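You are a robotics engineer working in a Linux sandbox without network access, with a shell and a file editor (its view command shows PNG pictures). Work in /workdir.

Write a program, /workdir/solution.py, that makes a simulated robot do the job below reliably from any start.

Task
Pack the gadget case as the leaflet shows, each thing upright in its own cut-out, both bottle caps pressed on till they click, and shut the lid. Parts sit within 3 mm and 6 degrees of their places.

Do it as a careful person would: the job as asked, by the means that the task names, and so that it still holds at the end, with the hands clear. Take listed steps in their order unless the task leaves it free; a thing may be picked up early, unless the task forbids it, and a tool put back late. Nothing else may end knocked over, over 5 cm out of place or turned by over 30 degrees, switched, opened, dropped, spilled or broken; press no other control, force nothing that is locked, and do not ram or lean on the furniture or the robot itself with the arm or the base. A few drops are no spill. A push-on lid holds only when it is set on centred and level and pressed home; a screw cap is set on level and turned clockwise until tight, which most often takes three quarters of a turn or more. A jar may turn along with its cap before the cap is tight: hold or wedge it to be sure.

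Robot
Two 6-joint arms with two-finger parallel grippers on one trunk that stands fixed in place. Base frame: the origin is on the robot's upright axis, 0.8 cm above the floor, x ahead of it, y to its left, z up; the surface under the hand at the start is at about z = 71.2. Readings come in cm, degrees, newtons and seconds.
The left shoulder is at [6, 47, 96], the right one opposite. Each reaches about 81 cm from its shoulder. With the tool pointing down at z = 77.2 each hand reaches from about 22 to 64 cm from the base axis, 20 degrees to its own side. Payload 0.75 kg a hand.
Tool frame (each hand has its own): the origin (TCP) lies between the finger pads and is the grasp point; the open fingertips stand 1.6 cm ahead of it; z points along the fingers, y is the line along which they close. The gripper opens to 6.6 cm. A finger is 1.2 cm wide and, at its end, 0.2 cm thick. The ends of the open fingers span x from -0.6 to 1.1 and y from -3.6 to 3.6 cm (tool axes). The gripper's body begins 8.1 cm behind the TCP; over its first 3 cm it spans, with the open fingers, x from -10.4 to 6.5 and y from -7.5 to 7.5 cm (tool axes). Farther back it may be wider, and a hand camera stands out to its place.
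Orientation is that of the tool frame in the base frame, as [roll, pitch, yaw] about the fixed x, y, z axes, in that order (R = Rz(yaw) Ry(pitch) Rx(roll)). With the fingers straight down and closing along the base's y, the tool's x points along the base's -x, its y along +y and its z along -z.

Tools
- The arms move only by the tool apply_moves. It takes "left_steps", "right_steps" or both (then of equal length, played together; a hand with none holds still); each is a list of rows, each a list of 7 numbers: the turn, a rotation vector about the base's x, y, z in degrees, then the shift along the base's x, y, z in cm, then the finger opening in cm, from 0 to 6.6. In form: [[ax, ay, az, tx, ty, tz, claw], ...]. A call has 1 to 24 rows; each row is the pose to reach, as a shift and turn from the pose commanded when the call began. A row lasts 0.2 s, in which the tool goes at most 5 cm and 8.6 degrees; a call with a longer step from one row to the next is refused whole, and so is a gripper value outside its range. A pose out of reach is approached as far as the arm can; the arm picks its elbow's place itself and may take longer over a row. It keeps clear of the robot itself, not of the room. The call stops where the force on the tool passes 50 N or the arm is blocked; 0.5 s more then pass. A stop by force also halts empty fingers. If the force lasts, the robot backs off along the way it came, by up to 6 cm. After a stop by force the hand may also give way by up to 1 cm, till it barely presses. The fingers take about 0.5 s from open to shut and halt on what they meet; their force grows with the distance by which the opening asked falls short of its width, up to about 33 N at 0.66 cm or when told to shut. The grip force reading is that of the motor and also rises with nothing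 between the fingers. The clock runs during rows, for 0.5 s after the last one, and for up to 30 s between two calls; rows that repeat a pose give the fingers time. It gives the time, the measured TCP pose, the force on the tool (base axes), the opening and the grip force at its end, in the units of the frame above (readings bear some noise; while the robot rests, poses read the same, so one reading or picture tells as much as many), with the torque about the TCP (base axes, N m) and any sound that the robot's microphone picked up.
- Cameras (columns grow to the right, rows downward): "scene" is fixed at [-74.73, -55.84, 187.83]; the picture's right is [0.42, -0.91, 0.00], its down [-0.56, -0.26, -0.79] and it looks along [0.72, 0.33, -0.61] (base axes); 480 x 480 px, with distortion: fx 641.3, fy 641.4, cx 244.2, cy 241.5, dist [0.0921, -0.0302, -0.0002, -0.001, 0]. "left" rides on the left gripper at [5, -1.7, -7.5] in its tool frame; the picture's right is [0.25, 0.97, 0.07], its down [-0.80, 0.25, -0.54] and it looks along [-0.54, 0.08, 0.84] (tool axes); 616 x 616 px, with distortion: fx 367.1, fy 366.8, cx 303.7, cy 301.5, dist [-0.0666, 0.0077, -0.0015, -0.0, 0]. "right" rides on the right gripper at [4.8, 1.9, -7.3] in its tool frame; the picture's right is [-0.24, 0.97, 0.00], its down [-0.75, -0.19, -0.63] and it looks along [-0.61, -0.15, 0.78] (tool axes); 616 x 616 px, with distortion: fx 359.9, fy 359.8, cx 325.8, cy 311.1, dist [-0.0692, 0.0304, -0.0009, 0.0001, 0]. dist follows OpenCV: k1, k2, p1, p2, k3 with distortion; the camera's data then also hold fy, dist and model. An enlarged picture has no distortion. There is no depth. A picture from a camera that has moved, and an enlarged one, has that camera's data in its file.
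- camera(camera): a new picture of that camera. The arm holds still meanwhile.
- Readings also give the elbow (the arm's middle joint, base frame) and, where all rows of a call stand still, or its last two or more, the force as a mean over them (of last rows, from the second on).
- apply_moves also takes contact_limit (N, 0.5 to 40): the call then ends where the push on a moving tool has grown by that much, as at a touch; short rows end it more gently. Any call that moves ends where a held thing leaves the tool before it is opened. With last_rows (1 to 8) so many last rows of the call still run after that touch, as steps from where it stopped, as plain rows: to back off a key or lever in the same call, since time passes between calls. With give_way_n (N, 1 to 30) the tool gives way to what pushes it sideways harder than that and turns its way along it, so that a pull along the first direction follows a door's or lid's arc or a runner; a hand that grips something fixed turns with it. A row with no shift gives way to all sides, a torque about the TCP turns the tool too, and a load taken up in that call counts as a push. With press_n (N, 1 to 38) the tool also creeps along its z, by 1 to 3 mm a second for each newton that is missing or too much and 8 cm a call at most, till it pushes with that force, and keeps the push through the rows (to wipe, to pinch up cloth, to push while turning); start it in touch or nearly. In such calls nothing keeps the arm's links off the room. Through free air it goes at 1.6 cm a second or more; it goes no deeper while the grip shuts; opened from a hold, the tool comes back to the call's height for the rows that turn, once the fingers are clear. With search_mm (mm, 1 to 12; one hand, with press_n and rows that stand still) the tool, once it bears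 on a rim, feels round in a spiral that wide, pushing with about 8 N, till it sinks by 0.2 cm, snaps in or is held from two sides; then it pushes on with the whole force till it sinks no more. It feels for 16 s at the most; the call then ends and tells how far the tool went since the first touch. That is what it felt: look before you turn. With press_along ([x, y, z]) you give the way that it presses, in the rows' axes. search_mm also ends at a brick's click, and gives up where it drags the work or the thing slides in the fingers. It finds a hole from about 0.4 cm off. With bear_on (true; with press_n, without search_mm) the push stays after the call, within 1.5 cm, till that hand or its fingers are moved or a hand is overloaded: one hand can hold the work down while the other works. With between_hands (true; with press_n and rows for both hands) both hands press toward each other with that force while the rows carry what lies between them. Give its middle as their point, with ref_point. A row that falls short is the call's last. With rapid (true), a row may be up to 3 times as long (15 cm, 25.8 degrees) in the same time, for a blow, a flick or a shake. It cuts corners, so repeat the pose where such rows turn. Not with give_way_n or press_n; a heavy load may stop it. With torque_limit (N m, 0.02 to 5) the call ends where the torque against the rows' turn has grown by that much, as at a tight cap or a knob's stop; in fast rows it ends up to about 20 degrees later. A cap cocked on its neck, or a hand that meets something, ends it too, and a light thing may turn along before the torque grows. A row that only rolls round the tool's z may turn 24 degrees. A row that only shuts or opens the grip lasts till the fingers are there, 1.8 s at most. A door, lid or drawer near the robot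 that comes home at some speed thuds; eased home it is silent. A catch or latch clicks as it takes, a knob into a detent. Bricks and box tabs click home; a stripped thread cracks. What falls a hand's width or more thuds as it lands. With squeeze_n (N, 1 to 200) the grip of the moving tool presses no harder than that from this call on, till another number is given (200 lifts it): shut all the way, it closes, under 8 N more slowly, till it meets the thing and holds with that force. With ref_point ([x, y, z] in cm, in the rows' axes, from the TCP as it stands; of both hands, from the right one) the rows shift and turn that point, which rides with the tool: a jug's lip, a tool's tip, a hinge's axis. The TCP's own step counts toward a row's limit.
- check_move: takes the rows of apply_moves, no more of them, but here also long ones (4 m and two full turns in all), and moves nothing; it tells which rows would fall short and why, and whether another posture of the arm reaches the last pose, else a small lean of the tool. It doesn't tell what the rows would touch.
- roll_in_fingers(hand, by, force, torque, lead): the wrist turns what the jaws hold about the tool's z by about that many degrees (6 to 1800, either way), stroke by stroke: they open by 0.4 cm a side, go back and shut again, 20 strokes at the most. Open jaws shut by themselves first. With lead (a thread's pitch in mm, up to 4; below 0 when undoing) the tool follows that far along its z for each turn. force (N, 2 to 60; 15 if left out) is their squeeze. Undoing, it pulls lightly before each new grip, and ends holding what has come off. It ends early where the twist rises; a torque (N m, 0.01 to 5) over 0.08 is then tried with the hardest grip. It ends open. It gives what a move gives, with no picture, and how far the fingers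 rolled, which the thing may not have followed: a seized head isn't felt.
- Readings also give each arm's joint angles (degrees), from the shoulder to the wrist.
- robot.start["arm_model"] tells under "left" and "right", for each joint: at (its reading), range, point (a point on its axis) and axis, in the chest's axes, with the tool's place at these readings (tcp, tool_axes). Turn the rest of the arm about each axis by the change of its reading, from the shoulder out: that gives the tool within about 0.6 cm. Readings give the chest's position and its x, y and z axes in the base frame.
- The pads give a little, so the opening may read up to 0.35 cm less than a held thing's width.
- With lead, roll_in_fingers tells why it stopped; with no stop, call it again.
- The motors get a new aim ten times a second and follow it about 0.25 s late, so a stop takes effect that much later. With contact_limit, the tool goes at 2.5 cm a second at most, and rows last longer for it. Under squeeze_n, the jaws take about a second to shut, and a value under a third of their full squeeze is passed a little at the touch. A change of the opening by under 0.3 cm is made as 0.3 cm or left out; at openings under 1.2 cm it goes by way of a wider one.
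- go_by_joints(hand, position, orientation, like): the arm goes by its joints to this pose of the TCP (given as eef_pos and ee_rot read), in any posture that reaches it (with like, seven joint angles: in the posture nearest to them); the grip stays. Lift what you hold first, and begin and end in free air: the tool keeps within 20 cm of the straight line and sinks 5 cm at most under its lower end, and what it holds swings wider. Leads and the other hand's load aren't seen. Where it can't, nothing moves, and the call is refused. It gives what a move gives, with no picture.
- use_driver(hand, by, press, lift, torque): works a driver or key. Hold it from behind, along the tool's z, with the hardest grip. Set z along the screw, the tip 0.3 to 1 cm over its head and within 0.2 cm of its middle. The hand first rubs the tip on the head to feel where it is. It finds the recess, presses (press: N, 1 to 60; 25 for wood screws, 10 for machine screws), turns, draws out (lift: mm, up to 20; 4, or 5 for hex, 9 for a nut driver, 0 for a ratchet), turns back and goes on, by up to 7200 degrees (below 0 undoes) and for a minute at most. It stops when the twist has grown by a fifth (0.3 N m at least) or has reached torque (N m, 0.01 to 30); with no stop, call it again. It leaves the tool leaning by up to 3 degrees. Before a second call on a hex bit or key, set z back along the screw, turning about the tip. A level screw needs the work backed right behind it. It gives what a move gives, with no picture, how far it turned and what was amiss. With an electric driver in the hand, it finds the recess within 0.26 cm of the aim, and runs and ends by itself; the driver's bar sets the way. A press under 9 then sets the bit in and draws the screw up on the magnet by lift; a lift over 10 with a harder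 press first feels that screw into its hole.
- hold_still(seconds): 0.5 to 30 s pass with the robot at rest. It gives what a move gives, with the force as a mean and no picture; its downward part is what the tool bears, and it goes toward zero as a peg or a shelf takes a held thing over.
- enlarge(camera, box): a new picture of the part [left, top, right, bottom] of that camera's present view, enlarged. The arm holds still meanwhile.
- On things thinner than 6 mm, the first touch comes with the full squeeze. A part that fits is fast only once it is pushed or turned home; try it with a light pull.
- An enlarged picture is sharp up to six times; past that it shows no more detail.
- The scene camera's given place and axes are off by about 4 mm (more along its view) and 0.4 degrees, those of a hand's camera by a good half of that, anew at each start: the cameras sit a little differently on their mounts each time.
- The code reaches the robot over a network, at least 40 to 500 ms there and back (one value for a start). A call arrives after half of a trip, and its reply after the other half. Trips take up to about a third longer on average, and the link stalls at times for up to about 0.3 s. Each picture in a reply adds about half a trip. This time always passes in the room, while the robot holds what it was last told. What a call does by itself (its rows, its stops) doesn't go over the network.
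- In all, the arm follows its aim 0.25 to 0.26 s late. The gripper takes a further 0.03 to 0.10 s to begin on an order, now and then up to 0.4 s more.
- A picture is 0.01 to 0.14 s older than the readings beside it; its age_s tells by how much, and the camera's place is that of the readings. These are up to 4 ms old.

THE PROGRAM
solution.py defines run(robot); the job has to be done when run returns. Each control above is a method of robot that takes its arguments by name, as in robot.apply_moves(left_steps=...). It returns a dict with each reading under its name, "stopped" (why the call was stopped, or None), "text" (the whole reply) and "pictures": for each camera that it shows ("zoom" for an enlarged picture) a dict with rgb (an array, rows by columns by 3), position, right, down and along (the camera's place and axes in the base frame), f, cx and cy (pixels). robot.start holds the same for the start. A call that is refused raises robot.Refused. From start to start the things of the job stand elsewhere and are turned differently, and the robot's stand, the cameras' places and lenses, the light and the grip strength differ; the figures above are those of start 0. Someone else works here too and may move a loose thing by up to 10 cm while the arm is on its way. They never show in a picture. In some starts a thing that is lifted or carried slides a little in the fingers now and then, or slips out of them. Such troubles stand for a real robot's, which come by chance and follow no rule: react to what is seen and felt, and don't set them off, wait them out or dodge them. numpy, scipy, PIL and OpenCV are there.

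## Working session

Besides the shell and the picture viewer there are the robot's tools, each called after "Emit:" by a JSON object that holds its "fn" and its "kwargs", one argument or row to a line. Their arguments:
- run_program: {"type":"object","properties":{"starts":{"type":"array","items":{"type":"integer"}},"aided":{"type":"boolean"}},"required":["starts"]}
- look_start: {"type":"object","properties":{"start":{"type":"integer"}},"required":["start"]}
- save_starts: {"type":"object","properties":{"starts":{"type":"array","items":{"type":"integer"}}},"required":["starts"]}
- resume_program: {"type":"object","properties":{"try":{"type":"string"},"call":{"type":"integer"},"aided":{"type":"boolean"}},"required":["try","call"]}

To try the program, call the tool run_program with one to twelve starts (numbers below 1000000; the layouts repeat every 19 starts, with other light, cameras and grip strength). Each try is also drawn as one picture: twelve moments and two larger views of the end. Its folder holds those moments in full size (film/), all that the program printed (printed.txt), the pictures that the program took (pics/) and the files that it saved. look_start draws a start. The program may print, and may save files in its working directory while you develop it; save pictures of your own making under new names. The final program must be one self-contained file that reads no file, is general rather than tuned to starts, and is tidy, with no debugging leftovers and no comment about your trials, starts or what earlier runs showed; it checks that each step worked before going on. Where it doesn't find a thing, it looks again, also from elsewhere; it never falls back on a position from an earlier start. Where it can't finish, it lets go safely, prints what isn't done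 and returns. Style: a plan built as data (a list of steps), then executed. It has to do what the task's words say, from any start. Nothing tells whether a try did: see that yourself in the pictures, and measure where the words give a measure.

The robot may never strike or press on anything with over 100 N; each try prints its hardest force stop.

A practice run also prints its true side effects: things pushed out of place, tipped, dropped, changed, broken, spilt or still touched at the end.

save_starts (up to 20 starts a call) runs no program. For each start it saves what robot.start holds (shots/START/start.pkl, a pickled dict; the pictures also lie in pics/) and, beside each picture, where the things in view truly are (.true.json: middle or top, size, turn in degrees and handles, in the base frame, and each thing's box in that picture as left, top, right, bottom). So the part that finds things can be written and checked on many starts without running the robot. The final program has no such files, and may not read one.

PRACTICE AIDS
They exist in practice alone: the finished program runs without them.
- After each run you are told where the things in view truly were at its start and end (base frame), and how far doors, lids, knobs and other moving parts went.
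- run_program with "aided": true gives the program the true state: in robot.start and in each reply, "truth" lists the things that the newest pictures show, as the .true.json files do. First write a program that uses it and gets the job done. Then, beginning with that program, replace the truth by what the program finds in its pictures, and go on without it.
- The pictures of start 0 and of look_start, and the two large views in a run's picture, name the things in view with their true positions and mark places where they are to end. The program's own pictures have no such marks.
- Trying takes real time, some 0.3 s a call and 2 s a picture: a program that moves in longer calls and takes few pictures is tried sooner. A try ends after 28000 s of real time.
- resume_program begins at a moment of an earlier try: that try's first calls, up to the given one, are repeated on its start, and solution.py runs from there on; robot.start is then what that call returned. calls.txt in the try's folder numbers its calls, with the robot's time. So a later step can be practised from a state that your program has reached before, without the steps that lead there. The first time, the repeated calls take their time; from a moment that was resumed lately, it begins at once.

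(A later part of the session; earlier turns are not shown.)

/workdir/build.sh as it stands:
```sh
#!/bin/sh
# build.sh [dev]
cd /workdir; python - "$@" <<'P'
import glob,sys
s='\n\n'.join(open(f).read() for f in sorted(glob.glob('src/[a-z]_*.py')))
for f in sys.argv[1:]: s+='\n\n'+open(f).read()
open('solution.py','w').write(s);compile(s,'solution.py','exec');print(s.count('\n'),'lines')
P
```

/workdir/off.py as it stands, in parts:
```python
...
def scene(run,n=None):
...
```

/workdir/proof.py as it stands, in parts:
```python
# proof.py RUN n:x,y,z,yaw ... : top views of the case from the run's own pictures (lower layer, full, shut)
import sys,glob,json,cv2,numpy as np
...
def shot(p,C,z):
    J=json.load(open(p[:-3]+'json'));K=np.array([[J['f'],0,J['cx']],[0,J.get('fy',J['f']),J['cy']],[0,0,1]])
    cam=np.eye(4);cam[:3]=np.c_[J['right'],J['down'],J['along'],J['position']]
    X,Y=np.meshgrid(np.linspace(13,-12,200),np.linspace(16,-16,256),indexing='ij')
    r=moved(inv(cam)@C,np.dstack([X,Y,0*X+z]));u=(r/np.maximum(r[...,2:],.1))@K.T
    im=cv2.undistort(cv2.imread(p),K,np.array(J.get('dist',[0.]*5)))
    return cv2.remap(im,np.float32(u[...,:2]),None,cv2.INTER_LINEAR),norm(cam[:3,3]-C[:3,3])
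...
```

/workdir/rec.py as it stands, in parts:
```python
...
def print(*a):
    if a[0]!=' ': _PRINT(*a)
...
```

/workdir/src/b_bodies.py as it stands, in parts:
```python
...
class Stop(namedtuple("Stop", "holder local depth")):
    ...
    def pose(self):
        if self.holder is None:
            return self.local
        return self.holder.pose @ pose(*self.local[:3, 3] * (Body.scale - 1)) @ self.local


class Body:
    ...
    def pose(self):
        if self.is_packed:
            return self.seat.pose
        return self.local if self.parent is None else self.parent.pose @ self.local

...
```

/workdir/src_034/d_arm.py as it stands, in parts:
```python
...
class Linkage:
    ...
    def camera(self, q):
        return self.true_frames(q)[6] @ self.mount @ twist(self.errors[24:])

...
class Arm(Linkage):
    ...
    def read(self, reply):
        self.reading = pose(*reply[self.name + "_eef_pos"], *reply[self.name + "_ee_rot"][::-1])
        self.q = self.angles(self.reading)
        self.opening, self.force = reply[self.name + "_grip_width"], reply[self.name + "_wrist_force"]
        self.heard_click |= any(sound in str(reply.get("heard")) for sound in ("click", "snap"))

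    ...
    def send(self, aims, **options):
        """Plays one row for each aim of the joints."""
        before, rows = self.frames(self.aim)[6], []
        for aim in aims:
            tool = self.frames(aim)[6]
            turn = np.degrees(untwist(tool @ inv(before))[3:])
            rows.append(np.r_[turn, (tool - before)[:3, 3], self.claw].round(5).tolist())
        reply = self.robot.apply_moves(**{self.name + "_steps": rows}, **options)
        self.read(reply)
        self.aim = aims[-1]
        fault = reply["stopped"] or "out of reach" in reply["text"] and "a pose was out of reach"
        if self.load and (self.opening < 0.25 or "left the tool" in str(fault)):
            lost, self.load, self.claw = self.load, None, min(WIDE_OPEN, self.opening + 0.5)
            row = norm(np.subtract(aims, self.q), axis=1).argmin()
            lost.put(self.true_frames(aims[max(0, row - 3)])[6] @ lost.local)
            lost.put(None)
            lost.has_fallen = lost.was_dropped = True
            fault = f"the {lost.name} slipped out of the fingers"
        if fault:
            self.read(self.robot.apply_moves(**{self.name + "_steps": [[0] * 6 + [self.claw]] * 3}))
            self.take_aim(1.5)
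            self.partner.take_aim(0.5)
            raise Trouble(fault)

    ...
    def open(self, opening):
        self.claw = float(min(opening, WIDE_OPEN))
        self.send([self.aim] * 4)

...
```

View /workdir/runs/037_start101/film.png

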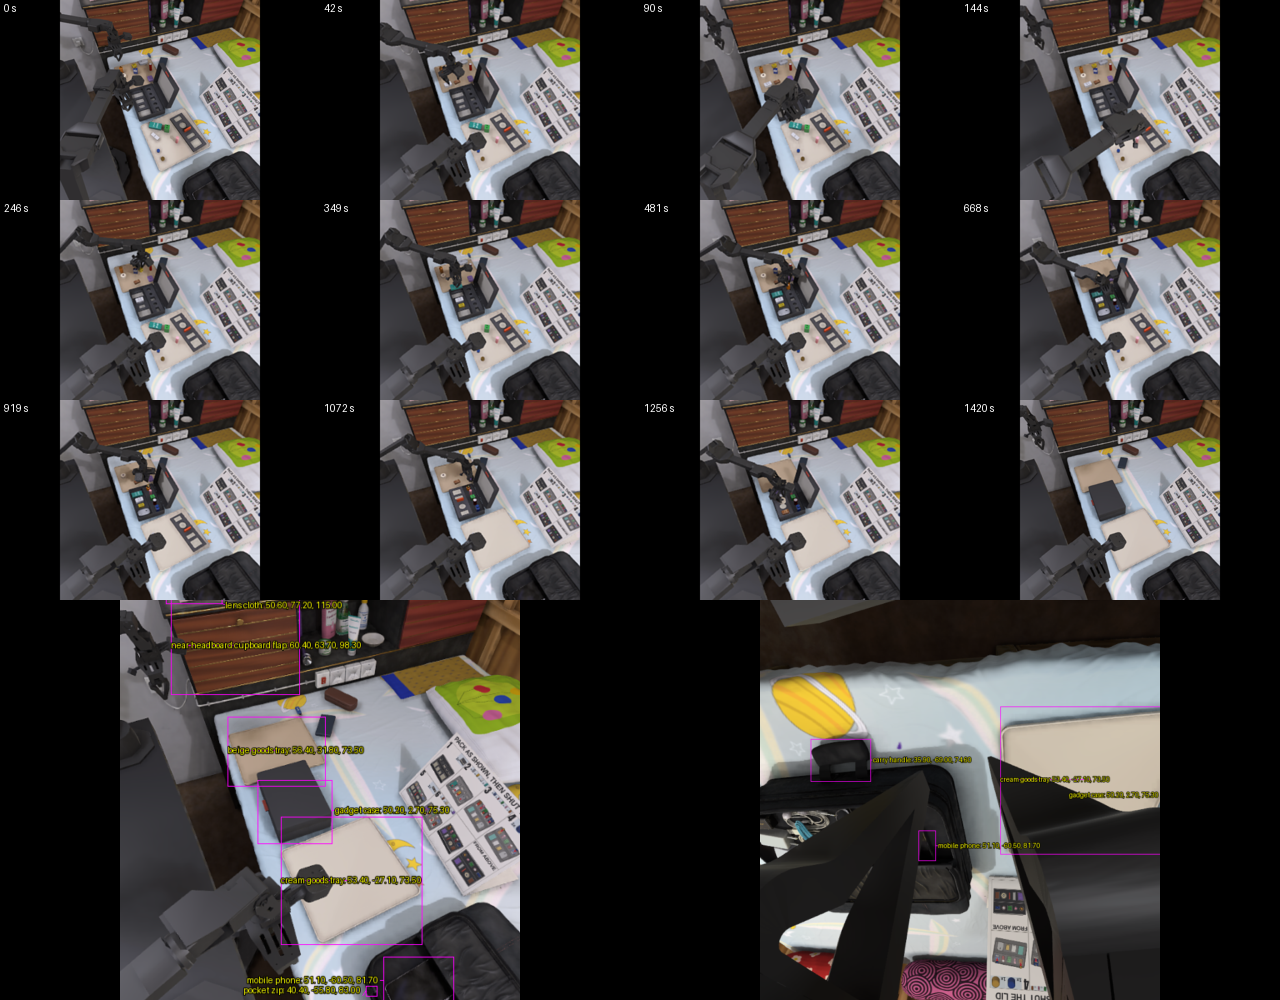

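View /workdir/tmp/proof_036_c.png

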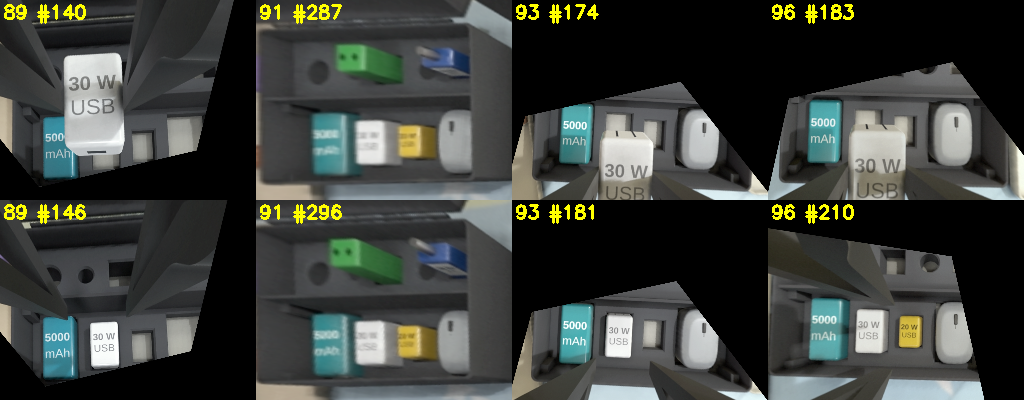

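View /workdir/tmp/proof_037_a.png

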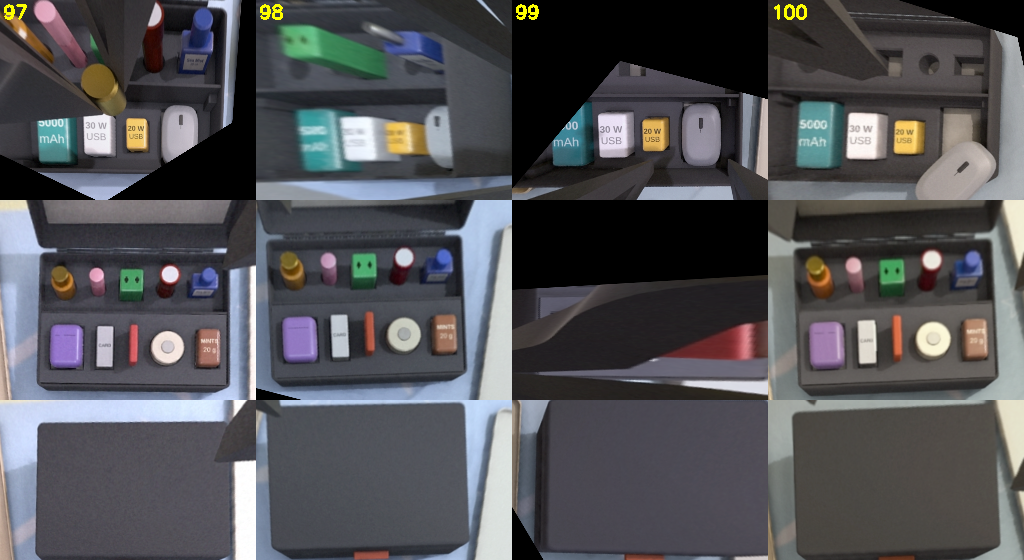

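View /workdir/tmp/proof_037_b.png

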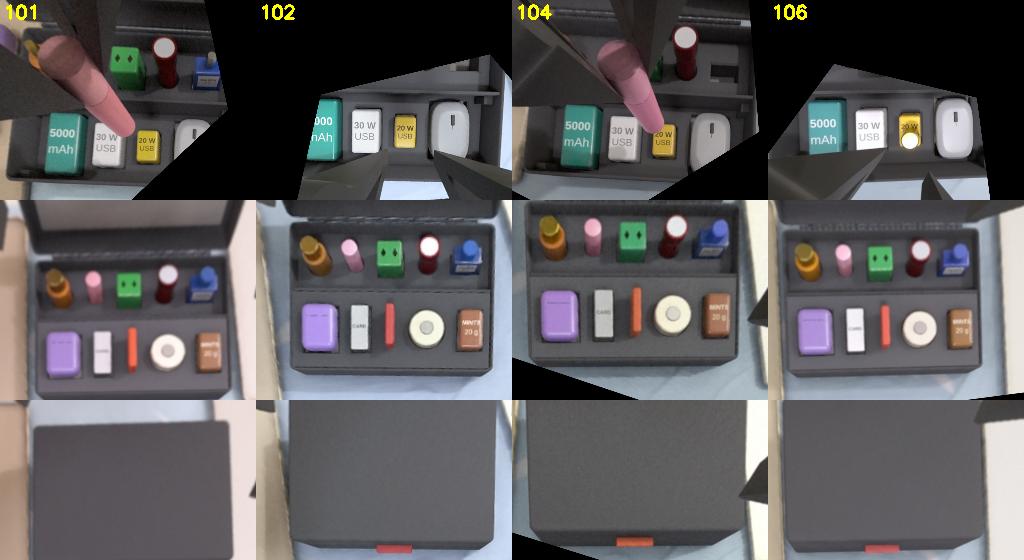

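```bash
cd /workdir && cat > proof3.py <<'E'
import sys,glob,json,cv2,numpy as np
exec(open('proof.py').read().split('cols=[]')[0])
def pics(run): return sorted((p for p in glob.glob(f'runs/{run}/pics/*.png') if 'left' in p or 'right' in p),key=lambda p:int(p.split('/')[-1].split('_')[0]))
def lab(im,t): return cv2.putText(np.uint8(255*(im/255.)**.8),t,(3,18),0,.6,(0,255,255),2)
def good(im):
    h=cv2.cvtColor(im[95:175],cv2.COLOR_BGR2HSV).astype(int)
    g=(abs(h[...,0]-23)<9)&(h[...,1]>90)&(h[...,2]>90)
    pale=lambda b,v:((b[...,2]>v)&(b[...,1]<60)).mean()
    return g[28:52,140:158].mean()*pale(h[20:60,98:120],110)*pale(h[8:68,180:212],90)
cols=[]
for run,(x,y,z,yaw) in {'036_start89':(47.5,-.1,73.8,-94),'036_start93':(45.7,4.2,73.6,-88),'037_start100':(46.3,1.3,73.6,-97)}.items():
    C=pose(x,y,z-2.4,yaw+90);P=pics(run);ims=[shot(p,C,3)[0] for p in P[:-12]]
    k=np.argsort([-good(im)*(1+i/len(ims)) for i,im in enumerate(ims)])[:2]
    cols.append(np.vstack([lab(ims[i],run[9:]+' #'+P[i].split('/')[-1][:3]) for i in sorted(k)]))
C=pose(47,3.6,73.7-2.4,0);P=pics('037_start99')[-20:]
S=[(p,*shot(p,C,5.5)) for p in P];print([(p.split('/')[-1],round(d)) for p,_,d in S])
def purple(im):
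    h=cv2.cvtColor(im,cv2.COLOR_BGR2HSV).astype(int);return ((abs(h[120:180,30:90,0]-135)<12)&(h[120:180,30:90,1]>70)&(h[120:180,30:90,2]>110)).sum()
S=[s for s in S if s[2]>38 and purple(s[1])>500][-2:]
cols.append(np.vstack([lab(im,'99 #'+p.split('/')[-1][:3]) for p,im,_ in (S*2)[:2]]))
cv2.imwrite('tmp/proof_rest.png',np.hstack(cols))
E
python proof3.py; tail -75 runs/037_start99/calls.txt | tr '\n' ';' | sed 's/apply_moves/mv/g'
```

```text
[('539_right.png', 17), ('543_right.png', 20), ('548_left.png', 22), ('550_left.png', 20), ('559_left.png', 20), ('561_left.png', 17), ('565_left.png', 19), ('567_left.png', 42), ('569_left.png', 39), ('575_left.png', 21), ('577_left.png', 18), ('581_left.png', 20), ('583_left.png', 48), ('586_left.png', 47), ('590_left.png', 20), ('598_left.png', 48), ('600_left.png', 47), ('608_left.png', 47), ('610_left.png', 47), ('613_left.png', 23)]
505 1287.6 s camera;506 1290.8 s mv;507 1292.5 s mv;508 1294.7 s mv;509 1294.9 s camera;510 1300.0 s mv;511 1300.2 s camera;512 1302.5 s mv;513 1302.8 s camera;514 1305.5 s mv;515 1307.3 s mv;516 1309.8 s mv;517 1313.5 s mv;518 1317.0 s mv;519 1317.3 s camera;520 1320.0 s mv;521 1320.3 s camera;522 1323.4 s mv;523 1325.2 s mv;524 1327.3 s mv;525 1327.6 s camera;526 1332.2 s mv;527 1332.4 s camera;528 1336.7 s mv;529 1336.9 s camera;530 1346.7 s mv;531 1351.1 s mv;532 1355.4 s mv;533 1355.7 s camera;534 1358.7 s mv;535 1361.4 s mv;536 1366.4 s mv;537 1368.5 s mv;538 1372.5 s mv;539 1377.9 s mv;540 1383.3 s mv;541 1383.5 s camera;542 1388.0 s mv;543 1388.2 s camera;544 1397.9 s mv;545 1399.7 s mv;546 1405.0 s mv;547 1407.0 s mv;548 1411.0 s mv;549 1415.0 s mv;550 1415.2 s camera;551 1419.6 s mv;552 1419.8 s camera;553 1429.4 s mv;554 1434.8 s mv;555 1435.1 s camera;556 1437.0 s mv;557 1439.0 s mv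;558 1440.3 s mv;559 1444.2 s mv;560 1445.6 s mv;561 1449.5 s mv;562 1450.9 s mv;563 1454.9 s mv;564 1456.2 s mv;565 1460.2 s mv;566 1461.5 s mv;567 1465.4 s mv;568 1466.8 s mv;569 1470.8 s mv;570 1472.1 s mv;571 1476.0 s mv;572 1478.2 s mv;573 1480.1 s mv;574 1484.3 s mv;575 1488.5 s mv;576 1492.8 s mv;577 1496.6 s mv;578 1500.4 s mv;579 1501.9 s mv;
```

View /workdir/tmp/ends_037.png

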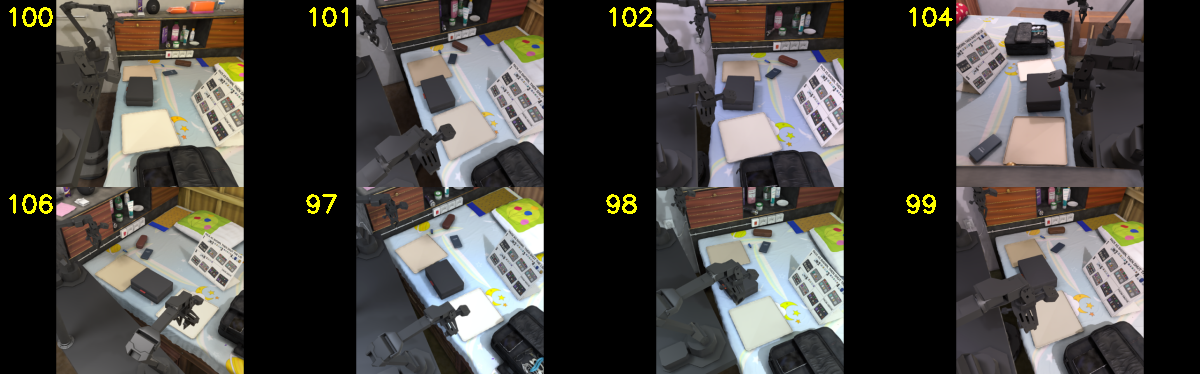

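```bash
cd /workdir
cat > solution.py <<'E'
def run(robot):
    print(robot.start["text"][:1100])
    print(robot.hold_still(seconds=1.5)["text"][:500])
    robot.camera(camera="scene"); robot.camera(camera="left")
E
```

```text
(no output)
```

View /workdir/tmp/proof_rest.png

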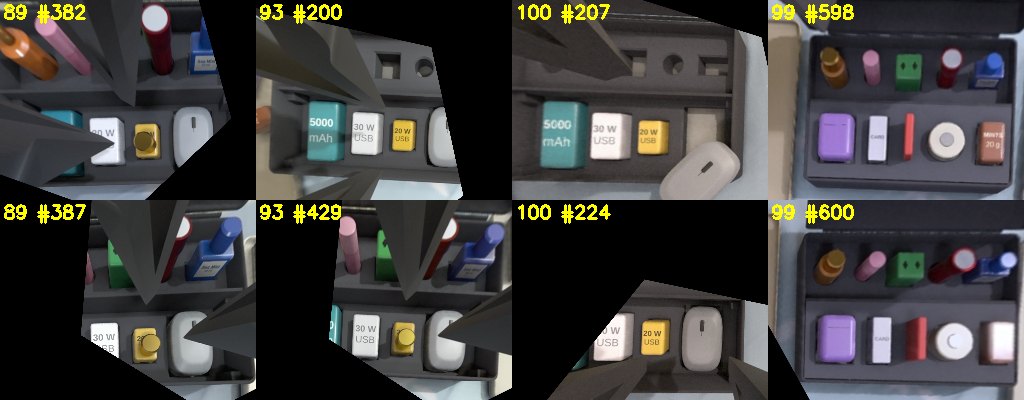

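Emit:
{"fn": "resume_program", "kwargs": {
  "try": "037_start99",
  "call": 575,
  "aided": true
}}

```text
start 99: the program ran to its end; ended at 1492 s after 3 calls; force stops 0; side effects: none; picture: runs/038_start99/film.png
truly, at the start (base frame, cm): gadget case middle [47.3, 3.4, 73.7], turned -90.0 degrees; foam insert middle [51.7, -28.4, 73.6], turned 86.0 degrees; mini battery bank middle [37.7, -17.5, 72.8], turned 4.0 degrees; folding charger middle [39.8, 24.3, 72.9], turned -44.0 degrees; fast charger middle [48.3, 44.5, 72.9], turned 28.0 degrees; travel mouse middle [55.2, 41.7, 73.0], turned 143.0 degrees; cologne bottle middle [56.0, 32.4, 74.9], turned 95.0 degrees; lip balm middle [43.9, -32.4, 74.9], turned 98.0 degrees; travel adaptor middle [41.1, -24.2, 74.2], turned 102.0 degrees; mini flashlight middle [41.1, 44.3, 75.0], turned -32.0 degrees; body mist bottle middle [48.9, 36.5, 74.7], turned 40.0 degrees; earbud case middle [54.4, 24.7, 72.8], turned -140.0 degrees; card reader middle [35.3, -25.4, 72.6], turned -79.0 degrees; cable reel middle [38.0, 36.0, 72.8], turned -118.0 degrees; mint tin middle [45.7, 27.1, 72.6], turned -176.0 degrees; cologne cap middle [33.7, -40.0, 72.5], turned 159.0 degrees
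truly, at the end (base frame, cm): gadget case middle [47.0, 3.6, 73.7], turned -90.0 degrees; pocket zip middle [38.1, -54.4, 81.3], slid to 0.0 (shut 0.0, open 31.0); gadget case lid middle [46.9, 3.6, 79.1], turned to -0.0 degrees (shut 0.0, open 105.0); mobile phone middle [49.1, -58.3, 80.0], turned -89.0 degrees; cream goods tray middle [43.6, -27.9, 71.8], turned -94.0 degrees; carry handle middle [34.5, -68.0, 73.0], turned to -0.0 degrees (shut 0.0, open 85.0)
truly, parts that move: pocket zip slides from 0 (shut) to 310 (open) mm: 0 at the start, 0 to 0 on the way, 0 at the end; gadget case lid turns from 0 (shut) to 105 (open) degrees: -0 at the start, -0 to -0 on the way, -0 at the end; carry handle turns from 0 (shut) to 85 (open) degrees: -0 at the start, -0 to -0 on the way, -0 at the end
t: 1488.5
left_eef_pos: [35.24, 4.21, 110.04]
left_ee_rot: [-177.5, 5.1, 155.7]
left_wrist_force: [-5.9, 8.7, -4.2]
left_torque: [-0.05, -0.03, 0.08]
left_grip_width: 6.6
left_grasp_force: 0.1
left_joint angles: [55.9, 39.0, 0.0, 22.4, -0.6, 113.0, 31.1]
left_elbow: [19.2, 27.49, 115.6]
right_eef_pos: [26.0, -41.92, 104.11]
right_ee_rot: [-179.9, 0.2, 179.9]
right_wrist_force: [3.9, 2.1, 2.3]
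right_torque: [0.0, -0.04, -0.05]
right_grip_width: 2.87
right_grasp_force: 0.0
right_joint angles: [14.5, -29.2, 0.0, 121.2, -0.2, 87.9, 14.5]
right_elbow: [-3.09, -49.41, 125.1]
left joints allow a turn about the tool's z of: [200.0, -140.0]
chest position: [-0.01, 0.01, 96.01]
chest axes: [[1.0, 0.0, 0.0], [0.0, 1.0, 0.0], [0.0, 0.0, 1.0]]
t: 1490.7
left_eef_pos: [35.24, 4.21, 110.04]
left_ee_rot: [-177.5, 5.1, 155.7]
left_wrist_force: [-6.1, 8.5, -4.5]
left_mean force: [-5.7, 8.48, -4.89]
left_torque: [-0.03, -0.1, 0.1]
left_grip_width: 6.6
left_grasp_force: 0.0
left_joint angles: [55.9, 39.0, 0.0, 22.4, -0.6, 113.0, 31.1]
left_elbow: [19.2, 27.49, 115.6]
right_eef_pos: [26.0, -41.92, 104.11]
right_ee_rot: [-179.9, 0.2, 179.9]
right_wrist_force: [3.4, 2.1, 2.8]
right_mean force: [3.64, 1.87, 1.6]
right_torque: [0.0, -0.06, -0.09]
```

```bash
cd /workdir && ./build.sh && md5sum solution.py runs/036_start87/solution.py runs/037_start106/solution.py; ls runs/038_start99/pics; python - <<'E'
import cv2,glob,numpy as np
a=cv2.imread(sorted(glob.glob('runs/038_start99/pics/*scene.png'))[-1]);b=cv2.imread(sorted(glob.glob('runs/038_start99/pics/*left.png'))[-1])
cv2.imwrite('tmp/p99.png',np.hstack([a,cv2.resize(b,(480,480),interpolation=cv2.INTER_AREA)]))
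E
cat runs/036_*/printed.txt runs/037_*/printed.txt | sed -E 's/because the .* (slipped out|has slid|is not where|stays|lies another).*/\1/' | sort | uniq -c
```

```text
2258 lines
4dcf0161361e4abbd4069dcf3a12c687  solution.py
4dcf0161361e4abbd4069dcf3a12c687  runs/036_start87/solution.py
4dcf0161361e4abbd4069dcf3a12c687  runs/037_start106/solution.py
637_scene.json
637_scene.png
638_left.json
638_left.png
     16 The case is packed and shut.
      1 Trying again because something is in the way of the left hand.
      7 Trying again because the case had to be found again.
      7 Trying again has slid
      6 Trying again is not where
      1 Trying again lies another
      3 Trying again slipped out
      1 Trying again stays
```

View /workdir/tmp/p99.png

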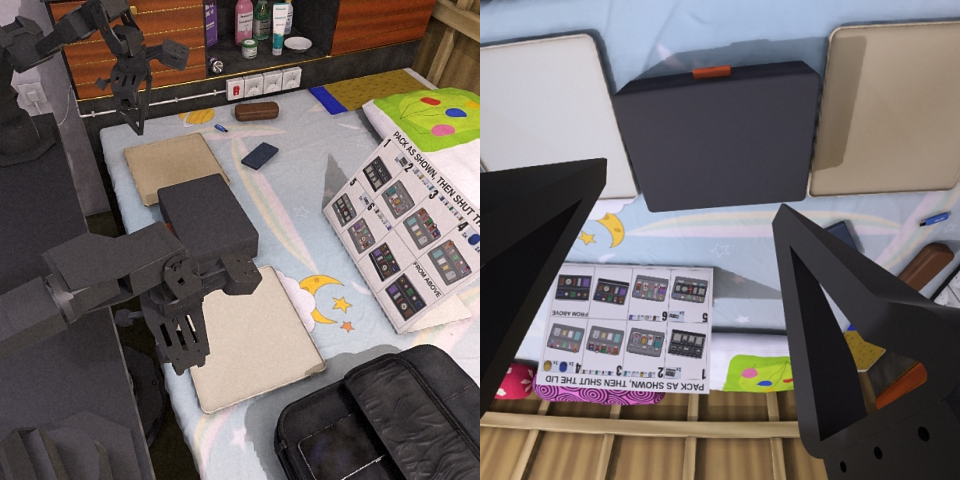

